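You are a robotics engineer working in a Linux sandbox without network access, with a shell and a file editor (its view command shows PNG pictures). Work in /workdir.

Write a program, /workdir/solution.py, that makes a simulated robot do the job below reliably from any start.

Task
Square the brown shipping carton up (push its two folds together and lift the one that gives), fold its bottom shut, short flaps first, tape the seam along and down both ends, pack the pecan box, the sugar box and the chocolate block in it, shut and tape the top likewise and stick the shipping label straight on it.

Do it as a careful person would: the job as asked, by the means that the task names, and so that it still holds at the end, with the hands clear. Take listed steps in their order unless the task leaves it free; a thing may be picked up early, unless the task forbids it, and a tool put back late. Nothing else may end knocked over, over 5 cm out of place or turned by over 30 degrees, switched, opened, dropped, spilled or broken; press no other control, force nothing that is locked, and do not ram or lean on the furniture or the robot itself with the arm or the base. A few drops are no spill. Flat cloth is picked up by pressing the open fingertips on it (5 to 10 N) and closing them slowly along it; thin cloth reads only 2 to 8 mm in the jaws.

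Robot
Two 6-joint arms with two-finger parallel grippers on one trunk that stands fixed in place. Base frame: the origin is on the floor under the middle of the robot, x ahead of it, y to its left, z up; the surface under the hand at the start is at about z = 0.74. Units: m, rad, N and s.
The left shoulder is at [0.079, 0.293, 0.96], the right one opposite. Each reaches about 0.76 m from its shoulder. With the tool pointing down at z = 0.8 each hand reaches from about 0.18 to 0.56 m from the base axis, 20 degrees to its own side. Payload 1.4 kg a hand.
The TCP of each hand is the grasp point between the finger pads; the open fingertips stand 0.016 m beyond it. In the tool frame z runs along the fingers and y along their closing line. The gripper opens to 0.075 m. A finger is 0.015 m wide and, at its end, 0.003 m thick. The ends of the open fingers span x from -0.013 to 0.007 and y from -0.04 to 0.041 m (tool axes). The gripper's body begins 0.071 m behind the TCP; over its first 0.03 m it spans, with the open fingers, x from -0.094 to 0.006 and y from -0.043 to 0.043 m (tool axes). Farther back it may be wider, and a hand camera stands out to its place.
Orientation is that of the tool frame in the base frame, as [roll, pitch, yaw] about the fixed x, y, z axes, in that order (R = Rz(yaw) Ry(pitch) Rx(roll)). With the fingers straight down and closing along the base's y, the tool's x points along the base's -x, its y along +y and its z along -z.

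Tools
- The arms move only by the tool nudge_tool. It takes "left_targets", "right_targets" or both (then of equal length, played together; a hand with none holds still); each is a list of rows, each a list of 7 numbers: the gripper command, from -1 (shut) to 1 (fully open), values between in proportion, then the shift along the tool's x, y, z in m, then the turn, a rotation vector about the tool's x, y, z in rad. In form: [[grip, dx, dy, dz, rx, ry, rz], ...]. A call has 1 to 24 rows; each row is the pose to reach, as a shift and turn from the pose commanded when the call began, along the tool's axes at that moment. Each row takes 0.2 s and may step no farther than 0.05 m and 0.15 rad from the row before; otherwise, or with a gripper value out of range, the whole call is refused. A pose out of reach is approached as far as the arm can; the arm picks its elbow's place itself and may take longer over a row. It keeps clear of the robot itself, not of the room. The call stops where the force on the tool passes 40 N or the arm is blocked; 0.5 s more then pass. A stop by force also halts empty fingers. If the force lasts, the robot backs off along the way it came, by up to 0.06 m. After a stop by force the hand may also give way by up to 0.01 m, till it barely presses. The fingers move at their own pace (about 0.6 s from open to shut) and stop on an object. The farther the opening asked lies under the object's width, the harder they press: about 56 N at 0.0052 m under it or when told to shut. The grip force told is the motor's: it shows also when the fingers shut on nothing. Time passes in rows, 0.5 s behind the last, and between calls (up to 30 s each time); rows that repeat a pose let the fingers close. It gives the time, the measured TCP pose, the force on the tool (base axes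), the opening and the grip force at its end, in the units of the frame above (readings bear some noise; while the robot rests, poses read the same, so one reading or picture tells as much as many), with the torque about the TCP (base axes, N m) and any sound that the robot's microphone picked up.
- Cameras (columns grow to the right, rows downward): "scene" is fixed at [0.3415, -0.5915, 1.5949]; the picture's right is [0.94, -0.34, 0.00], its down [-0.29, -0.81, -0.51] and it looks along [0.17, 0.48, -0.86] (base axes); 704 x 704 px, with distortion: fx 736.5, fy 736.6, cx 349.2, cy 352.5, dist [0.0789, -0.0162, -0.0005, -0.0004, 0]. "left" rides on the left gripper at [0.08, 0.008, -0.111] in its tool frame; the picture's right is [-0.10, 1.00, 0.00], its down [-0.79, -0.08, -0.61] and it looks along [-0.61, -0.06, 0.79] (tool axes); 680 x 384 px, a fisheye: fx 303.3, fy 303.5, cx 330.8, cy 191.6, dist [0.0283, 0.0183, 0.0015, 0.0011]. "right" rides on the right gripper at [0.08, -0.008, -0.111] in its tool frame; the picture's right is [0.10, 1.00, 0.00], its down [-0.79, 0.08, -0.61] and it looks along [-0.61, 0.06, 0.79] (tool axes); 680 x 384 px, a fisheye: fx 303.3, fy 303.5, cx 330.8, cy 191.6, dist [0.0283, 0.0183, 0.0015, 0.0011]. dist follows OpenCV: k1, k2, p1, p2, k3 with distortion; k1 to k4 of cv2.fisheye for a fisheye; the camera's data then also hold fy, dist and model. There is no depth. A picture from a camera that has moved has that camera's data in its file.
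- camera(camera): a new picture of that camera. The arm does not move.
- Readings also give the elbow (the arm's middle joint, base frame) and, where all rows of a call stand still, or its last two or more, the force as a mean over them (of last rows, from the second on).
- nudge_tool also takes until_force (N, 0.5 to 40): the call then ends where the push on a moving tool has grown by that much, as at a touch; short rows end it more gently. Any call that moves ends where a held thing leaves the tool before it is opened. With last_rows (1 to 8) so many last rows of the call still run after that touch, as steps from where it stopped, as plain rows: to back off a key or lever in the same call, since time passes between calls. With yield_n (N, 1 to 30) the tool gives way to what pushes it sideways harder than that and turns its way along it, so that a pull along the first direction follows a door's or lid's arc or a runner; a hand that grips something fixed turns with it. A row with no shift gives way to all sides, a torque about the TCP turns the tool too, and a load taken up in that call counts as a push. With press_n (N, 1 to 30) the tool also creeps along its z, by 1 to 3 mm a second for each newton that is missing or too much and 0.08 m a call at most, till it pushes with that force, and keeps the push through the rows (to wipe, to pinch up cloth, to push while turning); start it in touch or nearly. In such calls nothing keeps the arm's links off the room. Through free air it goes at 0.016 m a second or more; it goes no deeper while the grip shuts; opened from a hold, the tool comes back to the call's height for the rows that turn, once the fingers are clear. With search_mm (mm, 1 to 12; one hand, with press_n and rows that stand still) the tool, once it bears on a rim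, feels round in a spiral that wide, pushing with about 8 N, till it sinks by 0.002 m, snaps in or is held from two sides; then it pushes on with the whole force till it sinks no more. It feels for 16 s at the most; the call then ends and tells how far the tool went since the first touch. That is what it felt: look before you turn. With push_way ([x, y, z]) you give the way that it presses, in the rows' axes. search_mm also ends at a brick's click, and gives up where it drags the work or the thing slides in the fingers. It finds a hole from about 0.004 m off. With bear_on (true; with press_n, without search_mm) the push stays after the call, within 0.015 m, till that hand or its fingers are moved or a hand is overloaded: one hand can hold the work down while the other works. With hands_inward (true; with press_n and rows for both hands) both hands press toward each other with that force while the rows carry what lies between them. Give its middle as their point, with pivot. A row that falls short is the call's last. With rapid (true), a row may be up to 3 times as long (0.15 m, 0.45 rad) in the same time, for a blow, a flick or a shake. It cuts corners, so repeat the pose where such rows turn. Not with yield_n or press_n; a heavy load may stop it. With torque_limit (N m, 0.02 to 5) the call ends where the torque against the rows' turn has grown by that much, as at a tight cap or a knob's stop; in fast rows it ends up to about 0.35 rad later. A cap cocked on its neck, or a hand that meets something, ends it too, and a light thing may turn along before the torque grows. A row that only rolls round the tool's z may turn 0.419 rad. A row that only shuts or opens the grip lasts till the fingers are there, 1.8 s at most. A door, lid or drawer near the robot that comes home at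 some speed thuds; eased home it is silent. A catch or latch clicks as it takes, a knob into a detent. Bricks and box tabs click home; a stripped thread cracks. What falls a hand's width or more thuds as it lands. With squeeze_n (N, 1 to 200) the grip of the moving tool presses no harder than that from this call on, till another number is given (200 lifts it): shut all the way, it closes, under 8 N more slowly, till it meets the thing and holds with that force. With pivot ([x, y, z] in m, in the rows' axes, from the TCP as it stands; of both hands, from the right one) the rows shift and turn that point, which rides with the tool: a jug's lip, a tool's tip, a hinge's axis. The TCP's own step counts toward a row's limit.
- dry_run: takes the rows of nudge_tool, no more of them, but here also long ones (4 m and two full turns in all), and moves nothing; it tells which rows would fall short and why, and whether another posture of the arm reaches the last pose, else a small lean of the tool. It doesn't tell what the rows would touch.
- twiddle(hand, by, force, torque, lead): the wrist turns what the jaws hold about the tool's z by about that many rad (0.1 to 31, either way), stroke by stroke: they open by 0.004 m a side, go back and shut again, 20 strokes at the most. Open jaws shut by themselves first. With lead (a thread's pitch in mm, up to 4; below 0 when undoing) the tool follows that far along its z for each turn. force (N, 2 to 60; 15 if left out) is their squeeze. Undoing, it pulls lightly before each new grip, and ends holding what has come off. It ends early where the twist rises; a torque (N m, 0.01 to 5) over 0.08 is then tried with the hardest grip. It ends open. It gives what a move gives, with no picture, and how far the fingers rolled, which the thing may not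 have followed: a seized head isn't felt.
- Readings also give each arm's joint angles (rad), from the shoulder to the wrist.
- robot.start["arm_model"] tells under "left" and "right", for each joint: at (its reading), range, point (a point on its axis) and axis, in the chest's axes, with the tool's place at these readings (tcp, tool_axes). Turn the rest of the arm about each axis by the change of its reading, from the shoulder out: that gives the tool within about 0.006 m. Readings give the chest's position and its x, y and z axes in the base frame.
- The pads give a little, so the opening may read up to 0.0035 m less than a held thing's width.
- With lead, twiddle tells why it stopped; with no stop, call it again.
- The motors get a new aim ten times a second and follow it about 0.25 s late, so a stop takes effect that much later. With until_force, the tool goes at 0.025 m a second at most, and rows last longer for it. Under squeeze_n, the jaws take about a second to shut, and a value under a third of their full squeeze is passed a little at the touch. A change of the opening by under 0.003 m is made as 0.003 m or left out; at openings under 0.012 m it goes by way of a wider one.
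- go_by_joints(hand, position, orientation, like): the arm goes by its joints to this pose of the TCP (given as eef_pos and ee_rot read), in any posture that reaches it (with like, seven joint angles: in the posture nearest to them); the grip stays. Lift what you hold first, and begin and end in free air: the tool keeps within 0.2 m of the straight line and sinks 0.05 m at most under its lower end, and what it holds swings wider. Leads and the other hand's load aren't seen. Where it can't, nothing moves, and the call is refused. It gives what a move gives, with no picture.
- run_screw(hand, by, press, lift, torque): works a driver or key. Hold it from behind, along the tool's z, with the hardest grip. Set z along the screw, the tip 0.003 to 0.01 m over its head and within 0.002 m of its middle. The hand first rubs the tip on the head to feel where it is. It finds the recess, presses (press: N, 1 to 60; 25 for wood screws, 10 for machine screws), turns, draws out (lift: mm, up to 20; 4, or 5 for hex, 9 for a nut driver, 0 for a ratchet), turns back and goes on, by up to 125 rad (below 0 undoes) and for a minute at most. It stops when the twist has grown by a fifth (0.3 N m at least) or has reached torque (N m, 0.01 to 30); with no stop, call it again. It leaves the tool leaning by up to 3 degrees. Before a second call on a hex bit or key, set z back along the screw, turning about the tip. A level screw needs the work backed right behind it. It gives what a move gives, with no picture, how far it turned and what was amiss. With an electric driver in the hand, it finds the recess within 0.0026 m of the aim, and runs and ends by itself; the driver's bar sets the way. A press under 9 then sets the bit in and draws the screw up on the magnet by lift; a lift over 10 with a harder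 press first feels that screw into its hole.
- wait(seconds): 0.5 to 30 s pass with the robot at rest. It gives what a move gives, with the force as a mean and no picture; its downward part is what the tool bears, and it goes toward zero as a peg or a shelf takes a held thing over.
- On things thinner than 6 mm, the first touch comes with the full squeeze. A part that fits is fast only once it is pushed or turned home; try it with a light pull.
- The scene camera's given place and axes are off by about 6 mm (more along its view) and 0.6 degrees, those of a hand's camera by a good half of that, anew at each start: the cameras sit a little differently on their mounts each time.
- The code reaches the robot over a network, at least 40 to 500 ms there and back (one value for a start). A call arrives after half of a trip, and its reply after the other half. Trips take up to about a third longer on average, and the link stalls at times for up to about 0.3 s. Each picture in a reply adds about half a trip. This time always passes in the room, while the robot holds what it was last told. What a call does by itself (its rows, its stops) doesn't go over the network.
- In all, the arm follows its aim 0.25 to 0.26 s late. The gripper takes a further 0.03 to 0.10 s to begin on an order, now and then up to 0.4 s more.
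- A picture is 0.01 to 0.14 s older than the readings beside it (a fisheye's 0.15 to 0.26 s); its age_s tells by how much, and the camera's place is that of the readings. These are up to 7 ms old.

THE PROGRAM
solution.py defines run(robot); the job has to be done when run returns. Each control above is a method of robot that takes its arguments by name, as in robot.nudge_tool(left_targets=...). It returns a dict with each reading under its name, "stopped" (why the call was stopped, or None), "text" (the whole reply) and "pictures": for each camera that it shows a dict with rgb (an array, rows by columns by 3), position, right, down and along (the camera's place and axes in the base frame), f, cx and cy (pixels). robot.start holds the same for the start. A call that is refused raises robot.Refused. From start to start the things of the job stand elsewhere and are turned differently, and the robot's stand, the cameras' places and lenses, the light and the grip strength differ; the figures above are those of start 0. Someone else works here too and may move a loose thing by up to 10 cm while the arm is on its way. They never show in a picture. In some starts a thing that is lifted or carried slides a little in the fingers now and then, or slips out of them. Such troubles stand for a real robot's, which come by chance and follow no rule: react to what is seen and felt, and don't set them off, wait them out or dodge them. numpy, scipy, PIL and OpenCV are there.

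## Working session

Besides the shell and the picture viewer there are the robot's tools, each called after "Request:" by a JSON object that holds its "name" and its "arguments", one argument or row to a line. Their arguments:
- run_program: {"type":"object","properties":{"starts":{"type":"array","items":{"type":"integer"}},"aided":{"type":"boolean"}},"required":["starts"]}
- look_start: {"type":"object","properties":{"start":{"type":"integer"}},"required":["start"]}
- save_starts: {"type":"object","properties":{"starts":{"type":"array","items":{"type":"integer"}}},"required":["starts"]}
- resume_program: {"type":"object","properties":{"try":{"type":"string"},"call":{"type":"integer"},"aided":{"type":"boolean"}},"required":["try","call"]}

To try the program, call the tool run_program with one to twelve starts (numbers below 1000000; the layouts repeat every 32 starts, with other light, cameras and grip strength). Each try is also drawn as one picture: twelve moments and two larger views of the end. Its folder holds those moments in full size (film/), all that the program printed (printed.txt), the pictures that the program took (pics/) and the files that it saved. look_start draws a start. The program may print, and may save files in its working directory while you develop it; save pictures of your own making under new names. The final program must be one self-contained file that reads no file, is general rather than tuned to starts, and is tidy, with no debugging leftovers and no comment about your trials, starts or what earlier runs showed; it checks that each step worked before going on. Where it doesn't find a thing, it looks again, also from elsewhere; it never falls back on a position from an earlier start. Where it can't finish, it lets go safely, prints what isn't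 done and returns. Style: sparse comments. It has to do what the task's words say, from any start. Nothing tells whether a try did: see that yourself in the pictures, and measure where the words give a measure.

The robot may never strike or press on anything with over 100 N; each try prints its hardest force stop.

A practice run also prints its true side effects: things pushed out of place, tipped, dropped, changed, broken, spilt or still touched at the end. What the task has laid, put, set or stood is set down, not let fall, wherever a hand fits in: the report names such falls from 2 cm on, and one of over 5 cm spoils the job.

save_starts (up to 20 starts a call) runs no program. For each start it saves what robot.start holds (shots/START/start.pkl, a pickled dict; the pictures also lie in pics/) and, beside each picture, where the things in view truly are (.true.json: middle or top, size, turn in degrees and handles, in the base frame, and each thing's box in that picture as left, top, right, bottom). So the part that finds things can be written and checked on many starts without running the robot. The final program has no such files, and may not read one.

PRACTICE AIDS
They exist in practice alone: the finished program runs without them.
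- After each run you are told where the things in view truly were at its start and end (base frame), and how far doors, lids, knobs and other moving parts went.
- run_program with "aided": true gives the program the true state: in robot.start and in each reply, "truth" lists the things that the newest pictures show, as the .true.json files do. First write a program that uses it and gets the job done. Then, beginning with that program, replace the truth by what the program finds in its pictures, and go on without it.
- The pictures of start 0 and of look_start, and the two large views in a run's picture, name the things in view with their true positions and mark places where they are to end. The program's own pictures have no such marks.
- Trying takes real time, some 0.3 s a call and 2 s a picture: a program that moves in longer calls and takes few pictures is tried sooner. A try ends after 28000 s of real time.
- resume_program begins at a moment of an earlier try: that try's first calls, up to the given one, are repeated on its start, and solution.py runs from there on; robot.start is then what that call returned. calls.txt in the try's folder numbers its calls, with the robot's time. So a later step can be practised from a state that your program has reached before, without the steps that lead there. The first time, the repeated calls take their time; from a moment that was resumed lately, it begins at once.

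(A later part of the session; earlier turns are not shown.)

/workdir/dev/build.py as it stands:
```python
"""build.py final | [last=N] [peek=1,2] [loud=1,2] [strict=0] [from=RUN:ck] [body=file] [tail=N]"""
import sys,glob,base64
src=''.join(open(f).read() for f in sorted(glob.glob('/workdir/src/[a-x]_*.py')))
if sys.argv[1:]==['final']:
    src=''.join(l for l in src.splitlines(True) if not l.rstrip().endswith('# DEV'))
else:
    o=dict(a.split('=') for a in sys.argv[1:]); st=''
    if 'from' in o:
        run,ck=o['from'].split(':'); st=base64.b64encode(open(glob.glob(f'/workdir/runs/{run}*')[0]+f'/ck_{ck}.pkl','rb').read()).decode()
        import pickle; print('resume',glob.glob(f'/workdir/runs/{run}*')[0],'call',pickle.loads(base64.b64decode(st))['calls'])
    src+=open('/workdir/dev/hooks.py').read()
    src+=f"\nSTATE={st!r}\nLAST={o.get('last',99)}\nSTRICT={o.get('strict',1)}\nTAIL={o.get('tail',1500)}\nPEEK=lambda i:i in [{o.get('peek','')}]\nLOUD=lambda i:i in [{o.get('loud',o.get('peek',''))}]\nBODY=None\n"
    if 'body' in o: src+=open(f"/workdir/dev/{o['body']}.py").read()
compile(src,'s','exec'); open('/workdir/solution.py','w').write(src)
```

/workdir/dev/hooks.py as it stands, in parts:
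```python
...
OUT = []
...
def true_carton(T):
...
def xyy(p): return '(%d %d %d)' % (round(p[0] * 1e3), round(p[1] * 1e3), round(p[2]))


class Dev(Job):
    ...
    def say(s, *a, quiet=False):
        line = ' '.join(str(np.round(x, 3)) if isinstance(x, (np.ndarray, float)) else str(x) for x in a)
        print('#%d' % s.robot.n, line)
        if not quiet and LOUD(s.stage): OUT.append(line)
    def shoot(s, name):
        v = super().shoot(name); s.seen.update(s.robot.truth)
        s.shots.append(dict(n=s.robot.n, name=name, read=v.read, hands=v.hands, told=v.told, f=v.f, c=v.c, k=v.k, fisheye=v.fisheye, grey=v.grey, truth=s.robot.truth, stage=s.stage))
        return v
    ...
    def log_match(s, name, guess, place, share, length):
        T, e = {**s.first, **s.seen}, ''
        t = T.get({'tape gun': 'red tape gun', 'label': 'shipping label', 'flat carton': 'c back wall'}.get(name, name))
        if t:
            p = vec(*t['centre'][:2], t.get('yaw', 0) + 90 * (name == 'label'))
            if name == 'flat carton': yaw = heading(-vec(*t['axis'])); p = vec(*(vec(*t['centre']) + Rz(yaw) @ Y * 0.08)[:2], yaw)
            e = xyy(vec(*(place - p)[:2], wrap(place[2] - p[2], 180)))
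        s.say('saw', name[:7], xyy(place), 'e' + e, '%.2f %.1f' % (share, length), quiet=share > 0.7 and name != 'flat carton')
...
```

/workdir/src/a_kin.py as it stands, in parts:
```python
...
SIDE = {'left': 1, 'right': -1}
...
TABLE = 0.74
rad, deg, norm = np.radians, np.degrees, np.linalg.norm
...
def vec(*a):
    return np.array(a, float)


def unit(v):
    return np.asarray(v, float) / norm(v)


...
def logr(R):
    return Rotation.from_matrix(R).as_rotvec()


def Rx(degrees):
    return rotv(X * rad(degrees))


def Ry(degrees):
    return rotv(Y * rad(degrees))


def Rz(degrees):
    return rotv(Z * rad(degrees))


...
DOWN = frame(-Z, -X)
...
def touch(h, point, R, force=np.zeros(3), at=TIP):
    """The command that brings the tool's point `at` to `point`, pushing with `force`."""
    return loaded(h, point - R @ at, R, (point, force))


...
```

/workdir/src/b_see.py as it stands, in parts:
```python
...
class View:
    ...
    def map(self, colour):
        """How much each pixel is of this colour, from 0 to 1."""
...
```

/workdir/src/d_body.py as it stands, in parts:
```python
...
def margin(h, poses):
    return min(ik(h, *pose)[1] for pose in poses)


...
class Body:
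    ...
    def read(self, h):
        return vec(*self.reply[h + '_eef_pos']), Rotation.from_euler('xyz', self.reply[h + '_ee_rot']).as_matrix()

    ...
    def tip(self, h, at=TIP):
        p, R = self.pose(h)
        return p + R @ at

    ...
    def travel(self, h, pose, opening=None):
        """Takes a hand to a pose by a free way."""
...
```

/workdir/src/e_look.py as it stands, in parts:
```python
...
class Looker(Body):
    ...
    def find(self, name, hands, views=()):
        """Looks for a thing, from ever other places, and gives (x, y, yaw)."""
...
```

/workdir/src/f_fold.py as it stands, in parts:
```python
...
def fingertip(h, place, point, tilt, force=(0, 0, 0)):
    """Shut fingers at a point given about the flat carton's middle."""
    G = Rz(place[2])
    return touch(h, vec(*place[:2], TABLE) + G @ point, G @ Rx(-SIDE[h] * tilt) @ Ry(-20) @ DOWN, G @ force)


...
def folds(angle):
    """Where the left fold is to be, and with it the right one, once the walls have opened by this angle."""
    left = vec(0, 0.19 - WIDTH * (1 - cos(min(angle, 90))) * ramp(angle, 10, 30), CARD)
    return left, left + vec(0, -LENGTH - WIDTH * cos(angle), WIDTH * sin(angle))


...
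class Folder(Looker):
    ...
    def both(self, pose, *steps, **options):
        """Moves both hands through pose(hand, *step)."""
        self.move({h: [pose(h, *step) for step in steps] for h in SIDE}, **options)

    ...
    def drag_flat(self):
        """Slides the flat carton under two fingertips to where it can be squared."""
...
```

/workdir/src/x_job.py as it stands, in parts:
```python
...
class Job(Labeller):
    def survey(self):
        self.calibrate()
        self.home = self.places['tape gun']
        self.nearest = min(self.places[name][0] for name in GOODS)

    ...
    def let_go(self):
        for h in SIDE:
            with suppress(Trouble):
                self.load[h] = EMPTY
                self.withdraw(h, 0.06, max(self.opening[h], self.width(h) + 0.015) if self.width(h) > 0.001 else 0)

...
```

```bash
cd /workdir; grep -A1 -E "^#[0-9]+ F" runs/012_start27/printed.txt | cut -c1-150 | sed 's/ lbf.*//' | head -24; ls runs | sed -n '10,20p' | tr '\n' ' '; grep -E "^#" runs/013*/printed.txt | cut -c1-170 | sed -n '3,14p'
```

```text
#3 F10 t=6 | l p[0.411 0.215 0.753] e[ 5 40 -5] a[ 8.5 -0.9  3. ] F[-0. 10.  0.] w0.0000 | r p[ 0.402 -0.161  0.772] e[ -8 -42 -17] a[-9.1  1.9 -2.8] 
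   T: lw=2.0 rw=2.0 bw=178.0
#5 F16 t=7 | l p[0.409 0.214 0.754] e[  7  66 -13] a[14.6 -1.2  5.1] F[ 0. 14. -0.] w0.0000 | r p[ 0.403 -0.159  0.776] e[ -6 -68 -22] a[-15.1   1.5  
   T: lw=2.0 rw=2.0 bw=178.0
#7 F20 t=9 | l p[0.409 0.212 0.753] e[  9  83 -19] a[18.5 -1.7  6.1] F[ 2. 19. -0.] w0.0000 | r p[ 0.403 -0.158  0.776] e[ -6 -86 -30] a[-18.6   1.4  
   T: lw=2.1 rw=2.1 bw=177.9
#9 F23 t=10 | l p[0.409 0.212 0.754] e[ 10  95 -24] a[21.5 -1.9  6.7] F[-0. 21.  1.] w0.0000 | r p[ 0.404 -0.157  0.776] e[ -5 -98 -36] a[-21.7   1.9 
   T: lw=2.1 rw=2.1 bw=177.9
#11 F26 t=11 | l p[0.409 0.211 0.753] e[ 12 107 -30] a[24.4 -2.2  7.9] F[-0. 24.  3.] w0.0000 | r p[ 0.406 -0.156  0.777] e[  -4 -110  -41] a[-24.6   
   T: lw=7.7 rw=7.7 bw=172.3
#13 F28 t=12 | l p[0.408 0.21  0.753] e[ 12 115 -34] a[26.4 -2.1  8.1] F[-1. 25.  3.] w0.0000 | r p[ 0.406 -0.155  0.78 ] e[  -4 -118  -43] a[-26.7   
   T: lw=8.7 rw=8.7 bw=171.3
#15 F30 t=13 | l p[0.409 0.209 0.754] e[ 12 122 -38] a[28.4 -1.9  8.4] F[-1. 27.  0.] w0.0000 | r p[ 0.408 -0.154  0.781] e[  -2 -126  -47] a[-28.6   
   T: lw=9.3 rw=9.3 bw=170.7
#17 F32 t=14 | l p[0.408 0.209 0.754] e[ 13 130 -42] a[30.2 -2.1  8.9] F[-2. 29.  2.] w0.0000 | r p[ 0.41  -0.154  0.782] e[   0 -134  -50] a[-30.4   
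   T: lw=9.7 rw=9.7 bw=170.3
#19 F34 t=16 | l p[0.405 0.23  0.753] e[0 0 0] a[0. 0. 0.] F[-2.  3.  7.] w0.0000 | r p[ 0.404 -0.171  0.781] e[0 0 0] a[0. 0. 0.] F[-0. -0.  1.] w0.0
   T: rw=2.0 lw=2.0 bw=178.0 rbf=-0.0
#21 F36 t=19 | l p[0.399 0.05  0.828] e[  3 -14  23] a[-6.5 -0.6  0.4] F[0. 1. 0.] w0.0000 | r p[0.42  0.005 0.861] e[10  9 19] a[ 5.3 -1.9 -1.2] F[1.
   T: lw=2.0 fbf=0.0
#23 F20 t=21 | l p[0.431 0.108 0.788] e[  2 -21  16] a[-7.5 -0.4  0. ] F[-2. -0.  0.] w0.0000 | r p[ 0.445 -0.053  0.83 ] e[ 8 14 11] a[ 5.5 -1.1 -1. 
   T: lw=2.0 bw=178.0 ltf=0.0 rw=2.0 ftf=0.2 btf=0.0
#25 F16 t=22 | l p[0.428 0.126 0.777] e[  1 -21  11] a[-7.5  0.3  0.3] F[-0.  0. -1.] w0.0000 | r p[ 0.435 -0.07   0.819] e[ 5 15  7] a[ 5.3 -0.5 -0.8
   T: lw=2.0 bw=178.0 rw=2.0 ltf=0.0 btf=0.0
012_start27 013_start27 014_start27 015_start27 016_start27 017_start27 018_start27 019_start27 020_start27 021_start27 022_start27 #7 F20 t=9 | l p[0.409 0.213 0.754] e[  8  83 -19] a[18.6 -1.6  6.1] F[ 2. 17.  1.] w0.0000 | r p[ 0.401 -0.158  0.775] e[ -6 -86 -29] a[-19.3   1.1  -5.3] F[ -1. -18.   
#9 F23 t=10 | l p[0.408 0.212 0.753] e[  9  95 -24] a[21.5 -1.9  6.8] F[-1. 21.  1.] w0.0000 | r p[ 0.402 -0.157  0.775] e[ -7 -98 -35] a[-22.3   1.7  -5.5] F[ -3. -21.  
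#11 F26 t=11 | l p[0.408 0.211 0.753] e[ 11 107 -30] a[24.2 -1.8  7.6] F[-2. 25.  3.] w0.0000 | r p[ 0.402 -0.156  0.773] e[  -7 -110  -42] a[-25.2   1.9  -6.2] F[ -3. -2
#13 F28 t=12 | l p[0.408 0.21  0.754] e[ 11 115 -34] a[26.3 -1.8  8.1] F[ 0. 26.  3.] w0.0000 | r p[ 0.403 -0.156  0.774] e[  -8 -119  -45] a[-26.7   2.3  -6.1] F[ -3. -2
#15 F30 t=13 | l p[0.409 0.209 0.754] e[ 11 122 -38] a[28.1 -1.6  8.6] F[-1. 26.  4.] w0.0000 | r p[ 0.407 -0.155  0.777] e[  -6 -127  -47] a[-28.6   2.3  -6.4] F[ -2. -2
#17 F24 t=15 | l p[0.409 0.212 0.754] e[  2  95 -28] a[22.9  0.3  6.9] F[-2. 22.  2.] w0.0000 | r p[ 0.421 -0.155  0.786] e[  -6 -105  -32] a[-21.6   2.9  -5.3] F[ -0. -2
#19 F21 t=16 | l p[0.41  0.213 0.754] e[ -4  82 -22] a[19.4  1.3  5.9] F[-1. 19.  2.] w0.0000 | r p[ 0.427 -0.153  0.795] e[ -2 -93 -26] a[-19.2   1.8  -5. ] F[  1. -17. 
#21 F18 t=18 | l p[0.41  0.214 0.754] e[ -9  68 -18] a[16.   2.4  5. ] F[-2. 15.  4.] w0.0000 | r p[ 0.427 -0.149  0.81 ] e[ -1 -80 -20] a[-16.8   1.6  -4.3] F[  2. -13. 
#23 F16 t=19 | l p[0.411 0.215 0.754] e[-13  58 -14] a[14.1  3.1  4.2] F[-2. 15.  6.] w0.0000 | r p[ 0.426 -0.142  0.828] e[  2 -71 -13] a[-15.    0.6  -3.9] F[  1. -12. 
#25 F14 t=20 | l p[0.411 0.216 0.754] e[-16  48 -11] a[11.   3.8  3.5] F[-4. 13.  5.] w0.0000 | r p[ 0.424 -0.131  0.849] e[  4 -62  -5] a[-12.9  -0.7  -3.2] F[  3. -12. 
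#27 F12 t=21 | l p[0.412 0.217 0.754] e[-19  39  -8] a[8.5 4.9 2.8] F[-5. 12.  8.] w0.0000 | r p[ 0.424 -0.118  0.865] e[  5 -54  -1] a[-11.   -1.1  -2.7] F[ -1. -12.   6
#29 F10 t=23 | l p[0.413 0.218 0.753] e[-22  28  -5] a[7.5 4.6 0.4] F[-7.  6.  7.] w0.0000 | r p[ 0.422 -0.094  0.888] e[  5 -39   9] a[-7.6 -1.7 -1.7] F[-2. -8.  5.] w0.
```

```bash
cd /workdir; cat > dev/b4.py <<'E'
def sq(place, angle, force, off, up, tl, tr, down=2):
    (A, C) = folds(angle); d, rise = unit(A - C), np.interp(angle, [0, 11], [0, -0.008])
    return {'left': fingertip('left', place, A + vec(0, 0.008 + off, up - 0.0055), tl, vec(0, -force * d[1], -min(force, down))),
            'right': fingertip('right', place, C + vec(0, -off, up + rise), tr, force * d)}
def BODY(job):
    job.stage = 1
    for tl, tr in ((7, 7), (25, 7), (25, -6), (35, -6), (18, -12)):
        place = job.find('flat carton', SIDE, [job.shoot(c) for c in ('scene', 'left', 'right')] if tl > 7 else ())
        hands = lambda h, a, f, off=0, up=0: sq(place, a, f, off, up, tl, tr)[h]
        for h in SIDE: job.travel(h, hands(h, 0, 0, 0.018, 0.06), 0)
        job.both(hands, (0, 0, 0.018), (0, 0, 0.018))
        job.both(hands, (0, 3), step=0.008)
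        res = []
        try:
            for f in (8, 13, 17, 20):
                job.both(hands, (11, f)); job.shoot('scene'); k = true_carton(job.seen)
                res.append('%.1f/%d,%d' % (k[2] if k else -1, job.tip('left')[2] * 1e3 - 740, job.tip('right')[2] * 1e3 - 740))
                if k and k[2] > 11: break
            job.both(hands, (11, 6), (0, 0), (0, 0, 0.018), (0, 0, 0.018, 0.06))
        except Trouble as t: res.append(str(t)[:40]); job.let_go()
        job.say(tl, tr, *res)
E
python3 dev/build.py peek=1 from=082_start10:1 body=b4 tail=900; sed -i 's/^    print(. . \* 3000 + /    print(" " * 2500 + /' dev/hooks.py
```

```text
resume /workdir/runs/082_start10 call 39
```

Request:
{"name": "resume_program", "arguments": {
  "try": "082_start10",
  "call": 39,
  "aided": true
}}

```text
start 10: the program ran to its end; ended at 139 s after 84 calls; force stops 0; side effects: none; picture: runs/083_start10/film.png
truly, at the start (base frame, m): brown shipping carton middle [0.402, 0.057, 0.742], turned -82.0 degrees; pecan box middle [0.449, 0.386, 0.762], turned -100.0 degrees; brown shipping carton inside top [0.353, 0.049, 0.823], turned -82.0 degrees; sugar box middle [0.401, -0.325, 0.762], turned -86.0 degrees; chocolate block middle [0.408, 0.248, 0.753], turned 94.0 degrees; shipping label middle [0.607, 0.24, 0.815], turned -110.0 degrees; brown shipping carton back bottom flap middle [0.33, -0.116, 0.751], turned to 0.0 degrees (shut 90.0, open 0.0); brown shipping carton front bottom flap middle [0.306, 0.043, 0.742], turned to 0.0 degrees (shut 90.0, open 0.0); brown shipping carton left bottom flap middle [0.306, 0.073, 0.748], turned to 0.0 degrees (shut 90.0, open 0.0); brown shipping carton right bottom flap middle [0.338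, -0.145, 0.745], turned to -0.0 degrees (shut 90.0, open 0.0); brown shipping carton back wall middle [0.425, -0.102, 0.751], turned to 178.0 degrees (shut 90.0, open 0.0); brown shipping carton left wall middle [0.397, 0.086, 0.748], turned to 2.0 degrees (shut 90.0, open 0.0); brown shipping carton right wall middle [0.429, -0.132, 0.745], turned to 2.0 degrees (shut 90.0, open 0.0); brown shipping carton left top flap middle [0.489, 0.1, 0.748], turned to 0.0 degrees (shut 90.0, open 0.0); brown shipping carton back top flap middle [0.52, -0.088, 0.751], turned to 0.0 degrees (shut 90.0, open 0.0); brown shipping carton front top flap middle [0.497, 0.071, 0.742], turned to 0.0 degrees (shut 90.0, open 0.0)
truly, at the end (base frame, m): brown shipping carton middle [0.401, 0.089, 0.742], turned -82.0 degrees; pecan box middle [0.449, 0.386, 0.762], turned -100.0 degrees; brown shipping carton inside top [0.351, 0.083, 0.823], turned -82.0 degrees; sugar box middle [0.401, -0.325, 0.762], turned -86.0 degrees; chocolate block middle [0.41, 0.274, 0.753], turned 89.0 degrees; shipping label middle [0.607, 0.24, 0.815], turned -110.0 degrees; brown shipping carton left wall middle [0.397, 0.119, 0.748], turned to 2.0 degrees (shut 90.0, open 0.0); brown shipping carton right wall middle [0.426, -0.099, 0.745], turned to 2.0 degrees (shut 90.0, open 0.0); brown shipping carton back wall middle [0.422, -0.069, 0.751], turned to 178.0 degrees (shut 90.0, open 0.0); brown shipping carton left bottom flap middle [0.305, 0.107, 0.748], turned to 0.0 degrees (shut 90.0, open 0.0); brown shipping carton right bottom flap middle [0.335, -0.111, 0.744], turned to -0.1 degrees (shut 90.0, open 0.0); brown shipping carton left top flap middle [0.488, 0.132, 0.748], turned to 0.0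 degrees (shut 90.0, open 0.0); brown shipping carton right top flap middle [0.518, -0.087, 0.744], turned to -0.1 degrees (shut 90.0, open 0.0); brown shipping carton back bottom flap middle [0.327, -0.082, 0.751], turned to 0.2 degrees (shut 90.0, open 0.0); brown shipping carton front bottom flap middle [0.305, 0.076, 0.742], turned to 0.0 degrees (shut 90.0, open 0.0); brown shipping carton back top flap middle [0.518, -0.056, 0.751], turned to 0.2 degrees (shut 90.0, open 0.0)
truly, parts that move: brown shipping carton back bottom flap turns from 90 (shut) to 0 (open) degrees: 0 at the start, 0 to 0.2 on the way, 0.2 at the end; brown shipping carton front bottom flap turns from 90 (shut) to 0 (open) degrees: 0 at the start, 0 to 0 on the way, 0 at the end; brown shipping carton left bottom flap turns from 90 (shut) to 0 (open) degrees: 0 at the start, 0 to 0 on the way, 0 at the end; brown shipping carton right bottom flap turns from 90 (shut) to 0 (open) degrees: -0 at the start, -0.1 to -0 on the way, -0.1 at the end; brown shipping carton back wall turns from 90 (shut) to 0 (open) degrees: 178 at the start, 172.3 to 178 on the way, 178 at the end; brown shipping carton left wall turns from 90 (shut) to 0 (open) degrees: 2 at the start, 2 to 7.7 on the way, 2 at the end; brown shipping carton right wall turns from 90 (shut) to 0 (open) degrees: 2 at the start, 2 to 7.7 on the way, 2 at the end; brown shipping carton left top flap turns from 90 (shut) to 0 (open) degrees: 0 at the start, 0 to 0 on the way, 0 at the end
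                                                                                                                                                                                                                                                                                                                                                                                                                                                                                                                                                                                                                                                                                                                                                                                                                                                                                                                                                                                                                                                                                                                                                                                                                                                                                                                                                                                                                                                                                                                                                                                                                                                                                                                                                                                                                                                                                                                                                                                                                                                                                                                       
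saw flat ca (407 -11 10) e(-6 12 2) 0.87 3.1
7 7 2.0/0,19 2.0/0,21 2.1/1,20 2.2/1,20
saw flat ca (405 -4 11) e(-10 12 3) 0.91 1.6
25 7 2.0/0,22 2.0/0,22 4.5/1,22 7.7/1,22
saw flat ca (407 3 11) e(-10 13 2) 0.86 1.7
25 -6 2.0/0,21 2.0/0,21 2.0/0,21 2.0/1,21
saw flat ca (405 11 11) e(-10 13 2) 0.92 1.6
35 -6 2.0/1,19 2.0/1,20 2.0/2,21 2.0/2,21
saw flat ca (405 16 11) e(-10 12 3) 0.87 1.6
18 -12 2.0/0,18 2.0/0,19 2.0/0,19 2.0/0,19
calls 123 time 139 real 166
```

```bash
cd /workdir; python3 - <<'E'
exec(open('/workdir/dev/lib.py').read())
def ft(h,place,point,tilt,pitch,force,yaw=0):
    G=Rz(place[2]); return touch(h,vec(*place[:2],TABLE)+G@point,G@Rx(-SIDE[h]*tilt)@Ry(-pitch)@DOWN,G@force)
A,C=folds(11); d=unit(A-C)
for place in (vec(0.408,-0.06,9.6),vec(0.416,-0.087,3),vec(0.42,0.02,0),vec(0.42,-0.06,-10),vec(0.44,0.04,-10)):
    print(place)
    for h,P,F in (('left',A,vec(0,-27,-2)),('right',C,27*d)):
        out=[]
        for tilt in (7,25,40):
            for pitch in (0,20,40):
                a,b=ft(h,place,P,tilt,pitch,0*F),ft(h,place,P,tilt,pitch,F)
                out.append('%3d/%2d/%.1f'%(norm(b[0]-a[0])*1e3,deg(norm(logr(b[1]@a[1].T))),margin(h,[a,b])))
            out.append('|')
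        print(' ',h[0],*out)
E
```

```text
[ 0.408 -0.06   9.6  ]
  l 158/34/1.0 183/39/0.9 201/42/0.6 | 120/27/0.8 138/31/0.7 159/36/0.4 |  88/21/0.6  98/24/0.5 118/29/0.1 |
  r 131/28/0.6 132/30/0.9 134/33/0.6 | 122/26/0.5 128/30/0.6 136/33/0.6 | 108/23/0.3 115/27/0.4 128/32/0.4 |
[ 0.416 -0.087  3.   ]
  l 154/32/0.9 173/36/1.0 188/40/0.7 | 121/26/0.7 133/29/0.9 149/33/0.5 |  94/20/0.6 100/23/0.7 115/28/0.3 |
  r 126/27/0.7 127/30/0.9 128/32/0.5 | 117/26/0.6 123/29/0.6 130/32/0.5 | 104/23/0.4 111/27/0.4 124/31/0.4 |
[0.42 0.02 0.  ]
  l 130/28/0.9 132/30/0.9 134/33/0.5 | 112/24/0.7 113/27/0.7 116/30/0.5 |  96/21/0.5 100/24/0.5 109/28/0.5 |
  r 135/29/0.8 141/32/1.0 148/34/0.6 | 112/24/0.7 114/27/0.8 120/30/0.5 |  94/20/0.5  96/23/0.6 105/27/0.5 |
[  0.42  -0.06 -10.  ]
  l 144/28/0.7 146/31/1.0 148/33/0.8 | 125/25/0.7 126/27/0.7 130/30/0.7 | 109/21/0.5 111/24/0.5 120/28/0.6 |
  r 124/28/0.9 130/31/0.8 137/34/0.4 | 102/24/0.7 103/26/0.7 108/29/0.3 |  85/20/0.5  89/23/0.5  96/26/0.3 |
[  0.44   0.04 -10.  ]
  l 140/28/0.6 141/30/0.9 142/33/0.8 | 130/26/0.5 134/30/0.6 141/33/0.6 | 115/23/0.3 121/27/0.4 133/31/0.4 |
  r 149/32/0.8 169/36/1.0 185/40/0.6 | 117/26/0.8 129/29/0.8 146/33/0.5 |  89/20/0.6  96/23/0.7 112/28/0.4 |
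```

```bash
cd /workdir; cat > dev/b4.py <<'E'
def ft(h, place, point, tilt, force):
    G = Rz(place[2]); return touch(h, vec(*place[:2], TABLE) + G @ point, G @ Rx(-SIDE[h] * tilt) @ Ry(-10) @ DOWN, G @ force)
def sq(place, angle, force, off, up, tl, tr, down=2):
    (A, C) = folds(angle); d, rise = unit(A - C), np.interp(angle, [0, 11], [0, -0.008])
    return {'left': ft('left', place, A + vec(0, 0.006 + off, up - 0.0055), tl, vec(0, -force * d[1], -min(force, down))),
            'right': ft('right', place, C + vec(0, -off, up + rise), tr, force * d)}
def BODY(job):
    job.survey(); job.stage = 1; p0 = job.drag_flat()
    for tl, tr in ((25, 7), (25, 18), (25, 30), (15, 18), (33, 18), (7, 30)):
        place = job.find('flat carton', SIDE, [job.shoot(c) for c in ('scene', 'left', 'right')])
        hands = lambda h, a, f, off=0, up=0: sq(place, a, f, off, up, tl, tr)[h]
        res = []
        try:
            for h in SIDE: job.travel(h, hands(h, 0, 0, 0.012, 0.05), 0)
            job.both(hands, (0, 0, 0.012), (0, 0, 0.012))
            job.both(hands, (0, 3), step=0.008)
            for f in (8, 13, 17, 20):
                job.both(hands, (11, f))
                if f < 10: continue
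                job.shoot('scene'); k = true_carton(job.seen)
                res.append('%.1f/%d,%d' % (k[2] if k else -1, job.tip('left')[2] * 1e3 - 740, job.tip('right')[2] * 1e3 - 740))
                if k and k[2] > 11: break
            job.both(hands, (11, 6), (0, 0), (0, 0, 0.012), (0, 0, 0.012, 0.05))
        except Trouble as t: res.append(str(t)[:40]); job.let_go()
        OUT.append(' '.join(map(str, (tl, tr, xyy(place), *res))))
E
python3 dev/build.py body=b4 tail=900
```

```text
(no output)
```

Request:
{"name": "run_program", "arguments": {
  "starts": [3,10,5],
  "aided": true
}}

```text
start 3: the program ran to its end; ended at 192 s after 141 calls; force stops 0; side effects: none; picture: runs/084_start3/film.png
truly, at the start (base frame, m): brown shipping carton middle [0.493, 0.048, 0.742], turned -87.0 degrees; pecan box middle [0.471, 0.261, 0.762], turned -88.0 degrees; brown shipping carton inside top [0.443, 0.045, 0.823], turned -87.0 degrees; sugar box middle [0.371, -0.305, 0.762], turned 99.0 degrees; chocolate block middle [0.356, 0.277, 0.753], turned 84.0 degrees; shipping label middle [0.606, 0.274, 0.815], turned -68.0 degrees; brown shipping carton left bottom flap middle [0.399, 0.073, 0.748], turned to 0.0 degrees (shut 90.0, open 0.0); brown shipping carton back bottom flap middle [0.406, -0.117, 0.751], turned to 0.0 degrees (shut 90.0, open 0.0); brown shipping carton front bottom flap middle [0.396, 0.043, 0.742], turned to 0.0 degrees (shut 90.0, open 0.0); brown shipping carton right bottom flap middle [0.411, -0.147, 0.745], turned to -0.0 degrees (shut 90.0, open 0.0); brown shipping carton left wall middle [0.491, 0.078, 0.748], turned to 2.0 degrees (shut 90.0, open 0.0); brown shipping carton back wall middle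 [0.502, -0.111, 0.751], turned to 178.0 degrees (shut 90.0, open 0.0); brown shipping carton right wall middle [0.504, -0.142, 0.745], turned to 2.0 degrees (shut 90.0, open 0.0); brown shipping carton left top flap middle [0.583, 0.084, 0.748], turned to 0.0 degrees (shut 90.0, open 0.0); label feeder middle [0.63, 0.283, 0.777], turned -68.0 degrees; brown shipping carton front top flap middle [0.589, 0.054, 0.742], turned to 0.0 degrees (shut 90.0, open 0.0)
truly, at the end (base frame, m): brown shipping carton middle [0.408, 0.094, 0.742], turned -83.0 degrees; pecan box middle [0.472, 0.269, 0.762], turned -86.0 degrees; brown shipping carton inside top [0.358, 0.088, 0.823], turned -83.0 degrees; sugar box middle [0.371, -0.305, 0.762], turned 99.0 degrees; chocolate block middle [0.356, 0.278, 0.753], turned 84.0 degrees; shipping label middle [0.606, 0.274, 0.815], turned -68.0 degrees; brown shipping carton left wall middle [0.404, 0.124, 0.748], turned to 2.0 degrees (shut 90.0, open 0.0); brown shipping carton right wall middle [0.43, -0.095, 0.745], turned to 2.0 degrees (shut 90.0, open 0.0); brown shipping carton back wall middle [0.426, -0.065, 0.751], turned to 178.0 degrees (shut 90.0, open 0.0); brown shipping carton left bottom flap middle [0.312, 0.113, 0.748], turned to 0.0 degrees (shut 90.0, open 0.0); brown shipping carton left top flap middle [0.496, 0.135, 0.748], turned to 0.0 degrees (shut 90.0, open 0.0); brown shipping carton right bottom flap middle [0.338, -0.106, 0.745], turned to -0.0 degrees (shut 90.0, open 0.0); brown shipping carton front bottom flap middle [0.312, 0.082, 0.742], turned to 0.0 degrees (shut 90.0, open 0.0); brown shipping carton back bottom flap middle [0.331, -0.076, 0.751], turned to 0.1 degrees (shut 90.0, open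 0.0); brown shipping carton back top flap middle [0.522, -0.054, 0.751], turned to 0.1 degrees (shut 90.0, open 0.0); brown shipping carton front top flap middle [0.503, 0.105, 0.742], turned to 0.1 degrees (shut 90.0, open 0.0)
truly, parts that move: brown shipping carton left bottom flap turns from 90 (shut) to 0 (open) degrees: 0 at the start, 0 to 0 on the way, 0 at the end; brown shipping carton back bottom flap turns from 90 (shut) to 0 (open) degrees: 0 at the start, 0 to 0.1 on the way, 0.1 at the end; brown shipping carton front bottom flap turns from 90 (shut) to 0 (open) degrees: 0 at the start, 0 to 0.1 on the way, 0 at the end; brown shipping carton right bottom flap turns from 90 (shut) to 0 (open) degrees: -0 at the start, -0.1 to -0 on the way, -0 at the end; brown shipping carton left wall turns from 90 (shut) to 0 (open) degrees: 2 at the start, 2 to 8.5 on the way, 2 at the end; brown shipping carton back wall turns from 90 (shut) to 0 (open) degrees: 178 at the start, 171.5 to 178 on the way, 178 at the end; brown shipping carton right wall turns from 90 (shut) to 0 (open) degrees: 2 at the start, 2 to 8.5 on the way, 2 at the end; brown shipping carton left top flap turns from 90 (shut) to 0 (open) degrees: 0 at the start, 0 to 0 on the way, 0 at the end
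                                                                                                                                                                                                                                                                                                                                                                                                                                                                                                                                                                                                                                                                                                                                                                                                                                                                                                                                                                                                                                                                                                                                                                                                                                                                                                                                                                                                                                                                                                                                                                                                                                                                                                                                                                                                                                                                                                                                                                                                                                                                                                                                                                                                                                                                                          
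25 7 (429 -18 11) 2.0/0,23 8.3/1,24 8.4/1,24
25 18 (428 -12 11) 2.0/-1,23 2.0/0,23 8.5/0,24
25 30 (427 -5 10) 2.0/0,23 2.0/0,24 2.0/1,24
15 18 (426 0 10) 2.0/-1,22 2.0/-1,23 2.0/0,23
33 18 (426 6 9) 2.0/0,22 7.9/1,23 8.1/0,23
7 30 (422 12 7) 2.0/0,25 2.1/0,24 2.1/0,25
calls 141 time 192 real 369

start 10: the program ran to its end; ended at 174 s after 141 calls; force stops 0; side effects: none; picture: runs/084_start10/film.png
truly, at the start (base frame, m): brown shipping carton middle [0.402, 0.057, 0.742], turned -82.0 degrees; pecan box middle [0.449, 0.386, 0.762], turned -100.0 degrees; brown shipping carton inside top [0.353, 0.049, 0.823], turned -82.0 degrees; sugar box middle [0.401, -0.325, 0.762], turned -86.0 degrees; chocolate block middle [0.408, 0.248, 0.753], turned 94.0 degrees; shipping label middle [0.607, 0.24, 0.815], turned -110.0 degrees; brown shipping carton back bottom flap middle [0.33, -0.116, 0.751], turned to 0.0 degrees (shut 90.0, open 0.0); brown shipping carton front bottom flap middle [0.306, 0.043, 0.742], turned to 0.0 degrees (shut 90.0, open 0.0); brown shipping carton left bottom flap middle [0.306, 0.073, 0.748], turned to 0.0 degrees (shut 90.0, open 0.0); brown shipping carton right bottom flap middle [0.338, -0.145, 0.745], turned to -0.0 degrees (shut 90.0, open 0.0); brown shipping carton back wall middle [0.425, -0.102, 0.751], turned to 178.0 degrees (shut 90.0, open 0.0); brown shipping carton left wall middle [0.397, 0.086, 0.748], turned to 2.0 degrees (shut 90.0, open 0.0); brown shipping carton right wall middle [0.429, -0.132, 0.745], turned to 2.0 degrees (shut 90.0, open 0.0); brown shipping carton left top flap middle [0.489, 0.1, 0.748], turned to 0.0 degrees (shut 90.0, open 0.0); brown shipping carton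 back top flap middle [0.52, -0.088, 0.751], turned to 0.0 degrees (shut 90.0, open 0.0); brown shipping carton front top flap middle [0.497, 0.071, 0.742], turned to 0.0 degrees (shut 90.0, open 0.0)
truly, at the end (base frame, m): brown shipping carton middle [0.439, 0.056, 0.742], turned -88.0 degrees; pecan box middle [0.449, 0.386, 0.762], turned -100.0 degrees; brown shipping carton inside top [0.389, 0.055, 0.823], turned -88.0 degrees; sugar box middle [0.401, -0.325, 0.762], turned -86.0 degrees; chocolate block middle [0.408, 0.248, 0.753], turned 94.0 degrees; shipping label middle [0.607, 0.24, 0.815], turned -110.0 degrees; brown shipping carton left wall middle [0.438, 0.086, 0.748], turned to 2.0 degrees (shut 90.0, open 0.0); brown shipping carton right wall middle [0.446, -0.134, 0.745], turned to 2.0 degrees (shut 90.0, open 0.0); brown shipping carton left bottom flap middle [0.345, 0.083, 0.748], turned to 0.0 degrees (shut 90.0, open 0.0); brown shipping carton left top flap middle [0.53, 0.09, 0.748], turned to 0.0 degrees (shut 90.0, open 0.0); brown shipping carton back wall middle [0.445, -0.103, 0.751], turned to 178.0 degrees (shut 90.0, open 0.0); brown shipping carton right bottom flap middle [0.354, -0.137, 0.745], turned to -0.0 degrees (shut 90.0, open 0.0); brown shipping carton front bottom flap middle [0.343, 0.053, 0.742], turned to 0.1 degrees (shut 90.0, open 0.0); brown shipping carton back bottom flap middle [0.349, -0.107, 0.751], turned to 0.0 degrees (shut 90.0, open 0.0); brown shipping carton front top flap middle [0.535, 0.06, 0.742], turned to 0.1 degrees (shut 90.0, open 0.0); brown shipping carton back top flap middle [0.541, -0.1, 0.751], turned to 0.1 degrees (shut 90.0, open 0.0)
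truly, parts that move: brown shipping carton back bottom flap turns from 90 (shut) to 0 (open) degrees: 0 at the start, 0 to 0 on the way, 0 at the end; brown shipping carton front bottom flap turns from 90 (shut) to 0 (open) degrees: 0 at the start, 0 to 0.1 on the way, 0.1 at the end; brown shipping carton left bottom flap turns from 90 (shut) to 0 (open) degrees: 0 at the start, 0 to 0 on the way, 0 at the end; brown shipping carton right bottom flap turns from 90 (shut) to 0 (open) degrees: -0 at the start, -0 to -0 on the way, -0 at the end; brown shipping carton back wall turns from 90 (shut) to 0 (open) degrees: 178 at the start, 170.9 to 178 on the way, 178 at the end; brown shipping carton left wall turns from 90 (shut) to 0 (open) degrees: 2 at the start, 2 to 9.1 on the way, 2 at the end; brown shipping carton right wall turns from 90 (shut) to 0 (open) degrees: 2 at the start, 2 to 9.1 on the way, 2 at the end; brown shipping carton left top flap turns from 90 (shut) to 0 (open) degrees: 0 at the start, 0 to 0 on the way, 0 at the end
                                                                                                                                                                                                                                                                                                                                                                                                                                                                                                                                                                                                                                                                                                                                                                                                                                                                                                                                                                                                                                                                                                                                                                                                                                                                                                                                                                                        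                                                                                                                                                                                                                                                                                                                                                                                                                                                                                                                                                                                                                                                                                                                                                                                                                                                                                        
25 7 (437 -31 10) 2.0/-1,22 2.0/-1,22 8.8/0,22
25 18 (432 -27 7) 2.9/0,23 8.7/1,24 9.0/0,25
25 30 (431 -18 6) 2.0/18,41 2.0/27,49 2.0/34,55
15 18 (433 -32 4) 8.1/-2,22 8.4/-1,23 8.6/-1,24
33 18 (434 -23 5) 2.1/-2,24 8.5/-1,24 8.5/0,25
7 30 (434 -15 4) 2.3/0,23 8.7/0,24 9.0/0,26
calls 141 time 174 real 346

start 5: the program ran to its end; ended at 174 s after 139 calls; force stops 1, the hardest at 40 N; side effects: none; picture: runs/084_start5/film.png
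truly, at the start (base frame, m): pecan box middle [0.442, 0.373, 0.762], turned 73.0 degrees; brown shipping carton inside top [0.422, 0.098, 0.823], turned -95.0 degrees; sugar box middle [0.345, -0.241, 0.762], turned -80.0 degrees; chocolate block middle [0.31, 0.326, 0.753], turned -73.0 degrees; shipping label middle [0.542, 0.306, 0.815], turned -95.0 degrees; brown shipping carton back bottom flap middle [0.363, -0.057, 0.751], turned to 0.0 degrees (shut 90.0, open 0.0); brown shipping carton right bottom flap middle [0.364, -0.088, 0.745], turned to -0.0 degrees (shut 90.0, open 0.0); brown shipping carton front bottom flap middle [0.376, 0.102, 0.742], turned to 0.0 degrees (shut 90.0, open 0.0); brown shipping carton left bottom flap middle [0.382, 0.132, 0.748], turned to 0.0 degrees (shut 90.0, open 0.0); brown shipping carton back wall middle [0.459, -0.065, 0.751], turned to 178.0 degrees (shut 90.0, open 0.0); brown shipping carton right wall middle [0.456, -0.095, 0.745], turned to 2.0 degrees (shut 90.0, open 0.0); label feeder middle [0.568, 0.304, 0.777], turned -95.0 degrees; brown shipping carton left wall middle [0.474, 0.124, 0.748], turned to 2.0 degrees (shut 90.0, open 0.0); brown shipping carton back top flap middle [0.555, -0.073, 0.751], turned to 0.0 degrees (shut 90.0, open 0.0); brown shipping carton right top flap middle [0.549, -0.103, 0.745], turned to -0.0 degrees (shut 90.0, open 0.0); brown shipping carton front top flap middle [0.568, 0.087, 0.742], turned to 0.0 degrees (shut 90.0, open 0.0)
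truly, at the end (base frame, m): brown shipping carton middle [0.397, 0.189, 0.742], turned -113.0 degrees; pecan box middle [0.443, 0.373, 0.762], turned 73.0 degrees; brown shipping carton inside top [0.351, 0.208, 0.823], turned -113.0 degrees; sugar box middle [0.345, -0.241, 0.762], turned -80.0 degrees; chocolate block middle [0.327, 0.387, 0.753], turned -71.0 degrees; shipping label middle [0.554, 0.323, 0.815], turned -117.0 degrees; brown shipping carton left wall middle [0.409, 0.217, 0.748], turned to 2.0 degrees (shut 90.0, open 0.0); label feeder middle [0.567, 0.31, 0.777], turned -99.0 degrees; brown shipping carton left bottom flap middle [0.324, 0.253, 0.749], turned to -0.3 degrees (shut 90.0, open 0.0); brown shipping carton right wall middle [0.323, 0.014, 0.745], turned to 2.0 degrees (shut 90.0, open 0.0); brown shipping carton left top flap middle [0.494, 0.18, 0.748], turned to 0.2 degrees (shut 90.0, open 0.0); brown shipping carton right bottom flap middle [0.238, 0.05, 0.745], turned to 0.0 degrees (shut 90.0, open 0.0); brown shipping carton front bottom flap middle [0.308, 0.227, 0.742], turned to 0.3 degrees (shut 90.0, open 0.0); brown shipping carton back wall middle [0.334, 0.042, 0.751], turned to 178.0 degrees (shut 90.0, open 0.0); brown shipping carton right top flap middle [0.408, -0.022, 0.745], turned to -0.0 degrees (shut 90.0, open 0.0); brown shipping carton front top flap middle [0.486, 0.151, 0.742], turned to 0.1 degrees (shut 90.0, open 0.0)
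truly, parts that move: brown shipping carton back bottom flap turns from 90 (shut) to 0 (open) degrees: 0 at the start, 0 to 0.2 on the way, 0.2 at the end; brown shipping carton right bottom flap turns from 90 (shut) to 0 (open) degrees: -0 at the start, -0.1 to -0 on the way, 0 at the end; brown shipping carton front bottom flap turns from 90 (shut) to 0 (open) degrees: 0 at the start, 0 to 0.4 on the way, 0.3 at the end; brown shipping carton left bottom flap turns from 90 (shut) to 0 (open) degrees: 0 at the start, -0.6 to 0.1 on the way, -0.3 at the end; brown shipping carton back wall turns from 90 (shut) to 0 (open) degrees: 178 at the start, 178 to 178 on the way, 178 at the end; brown shipping carton right wall turns from 90 (shut) to 0 (open) degrees: 2 at the start, 2 to 2 on the way, 2 at the end; brown shipping carton left wall turns from 90 (shut) to 0 (open) degrees: 2 at the start, 2 to 2 on the way, 2 at the end; brown shipping carton back top flap turns from 90 (shut) to 0 (open) degrees: 0 at the start, 0 to 0.2 on the way, 0.2 at the end
                                                                                                                                                                                                                                                                                                                                                                                                                                                                                                                                                                                                                                                                                                                                                                                                                                                                                                                                                                                                                                                                                                                                                                                                                                                                                                                                                                             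                                                                                                                                                                                                                                                                                                                                                                                                                                                                                                                                                                                                                                                                                                                                                                                                                                                                 
25 7 (406 21 2) 2.0/15,38 2.0/23,47 2.0/28,54
25 18 (401 69 -5) 2.0/20,39 2.0/26,64 2.0/33,74
25 30 (385 77 -10) 2.0/13,62 2.0/20,73 2.0/26,83
15 18 (386 89 -10) 2.0/11,22 2.0/13,79 2.0/18,90
33 18 (365 109 -21) stopped in row 3 (left hand): the force 
7 30 (361 114 -23) row 2 (row 2: the arm would meet the rob
calls 139 time 174 real 335
```

```bash
cd /workdir; ls; wc -l src/*.py dev/*.py; ls runs | tail -20
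```

```text
dev
pics
runs
shots
solution.py
src
start0
   217 src/a_kin.py
   276 src/b_see.py
   136 src/c_things.py
   203 src/d_body.py
   145 src/e_look.py
   346 src/f_fold.py
   327 src/g_tape.py
    87 src/h_pack.py
   108 src/i_label.py
    48 src/x_job.py
    70 dev/aid.py
    14 dev/b1.py
    33 dev/b2.py
    16 dev/b3.py
    25 dev/b4.py
   160 dev/box.py
    14 dev/build.py
    51 dev/cam.py
    27 dev/e1.py
    50 dev/e10.py
    42 dev/e11.py
    36 dev/e12.py
    19 dev/e13.py
    47 dev/e14.py
    50 dev/e15.py
    57 dev/e16.py
    13 dev/e17.py
    22 dev/e18.py
    14 dev/e19.py
    19 dev/e2.py
    22 dev/e20.py
    17 dev/e21.py
    20 dev/e22.py
    23 dev/e23.py
    17 dev/e24.py
    54 dev/e25.py
    31 dev/e26.py
    84 dev/e27.py
    13 dev/e28.py
    35 dev/e3.py
    15 dev/e4.py
    38 dev/e5.py
    37 dev/e6.py
    59 dev/e7.py
     3 dev/e8.py
    26 dev/e9.py
    36 dev/fake.py
     9 dev/gz.py
   129 dev/hooks.py
    80 dev/kin.py
    51 dev/lib.py
    16 dev/lib0.py
     8 dev/mk.py
    22 dev/mont.py
   105 dev/mot.py
    28 dev/off.py
    10 dev/pic.py
    19 dev/pk.py
   102 dev/plan.py
    84 dev/sim.py
    33 dev/tp.py
  3898 total
076_start27
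077_start27
078_start27
079_start27
080_start27
081_start27
082_start0
082_start1
082_start10
082_start2
082_start3
082_start4
082_start5
082_start6
082_start7
082_start9
083_start10
084_start10
084_start3
084_start5
```

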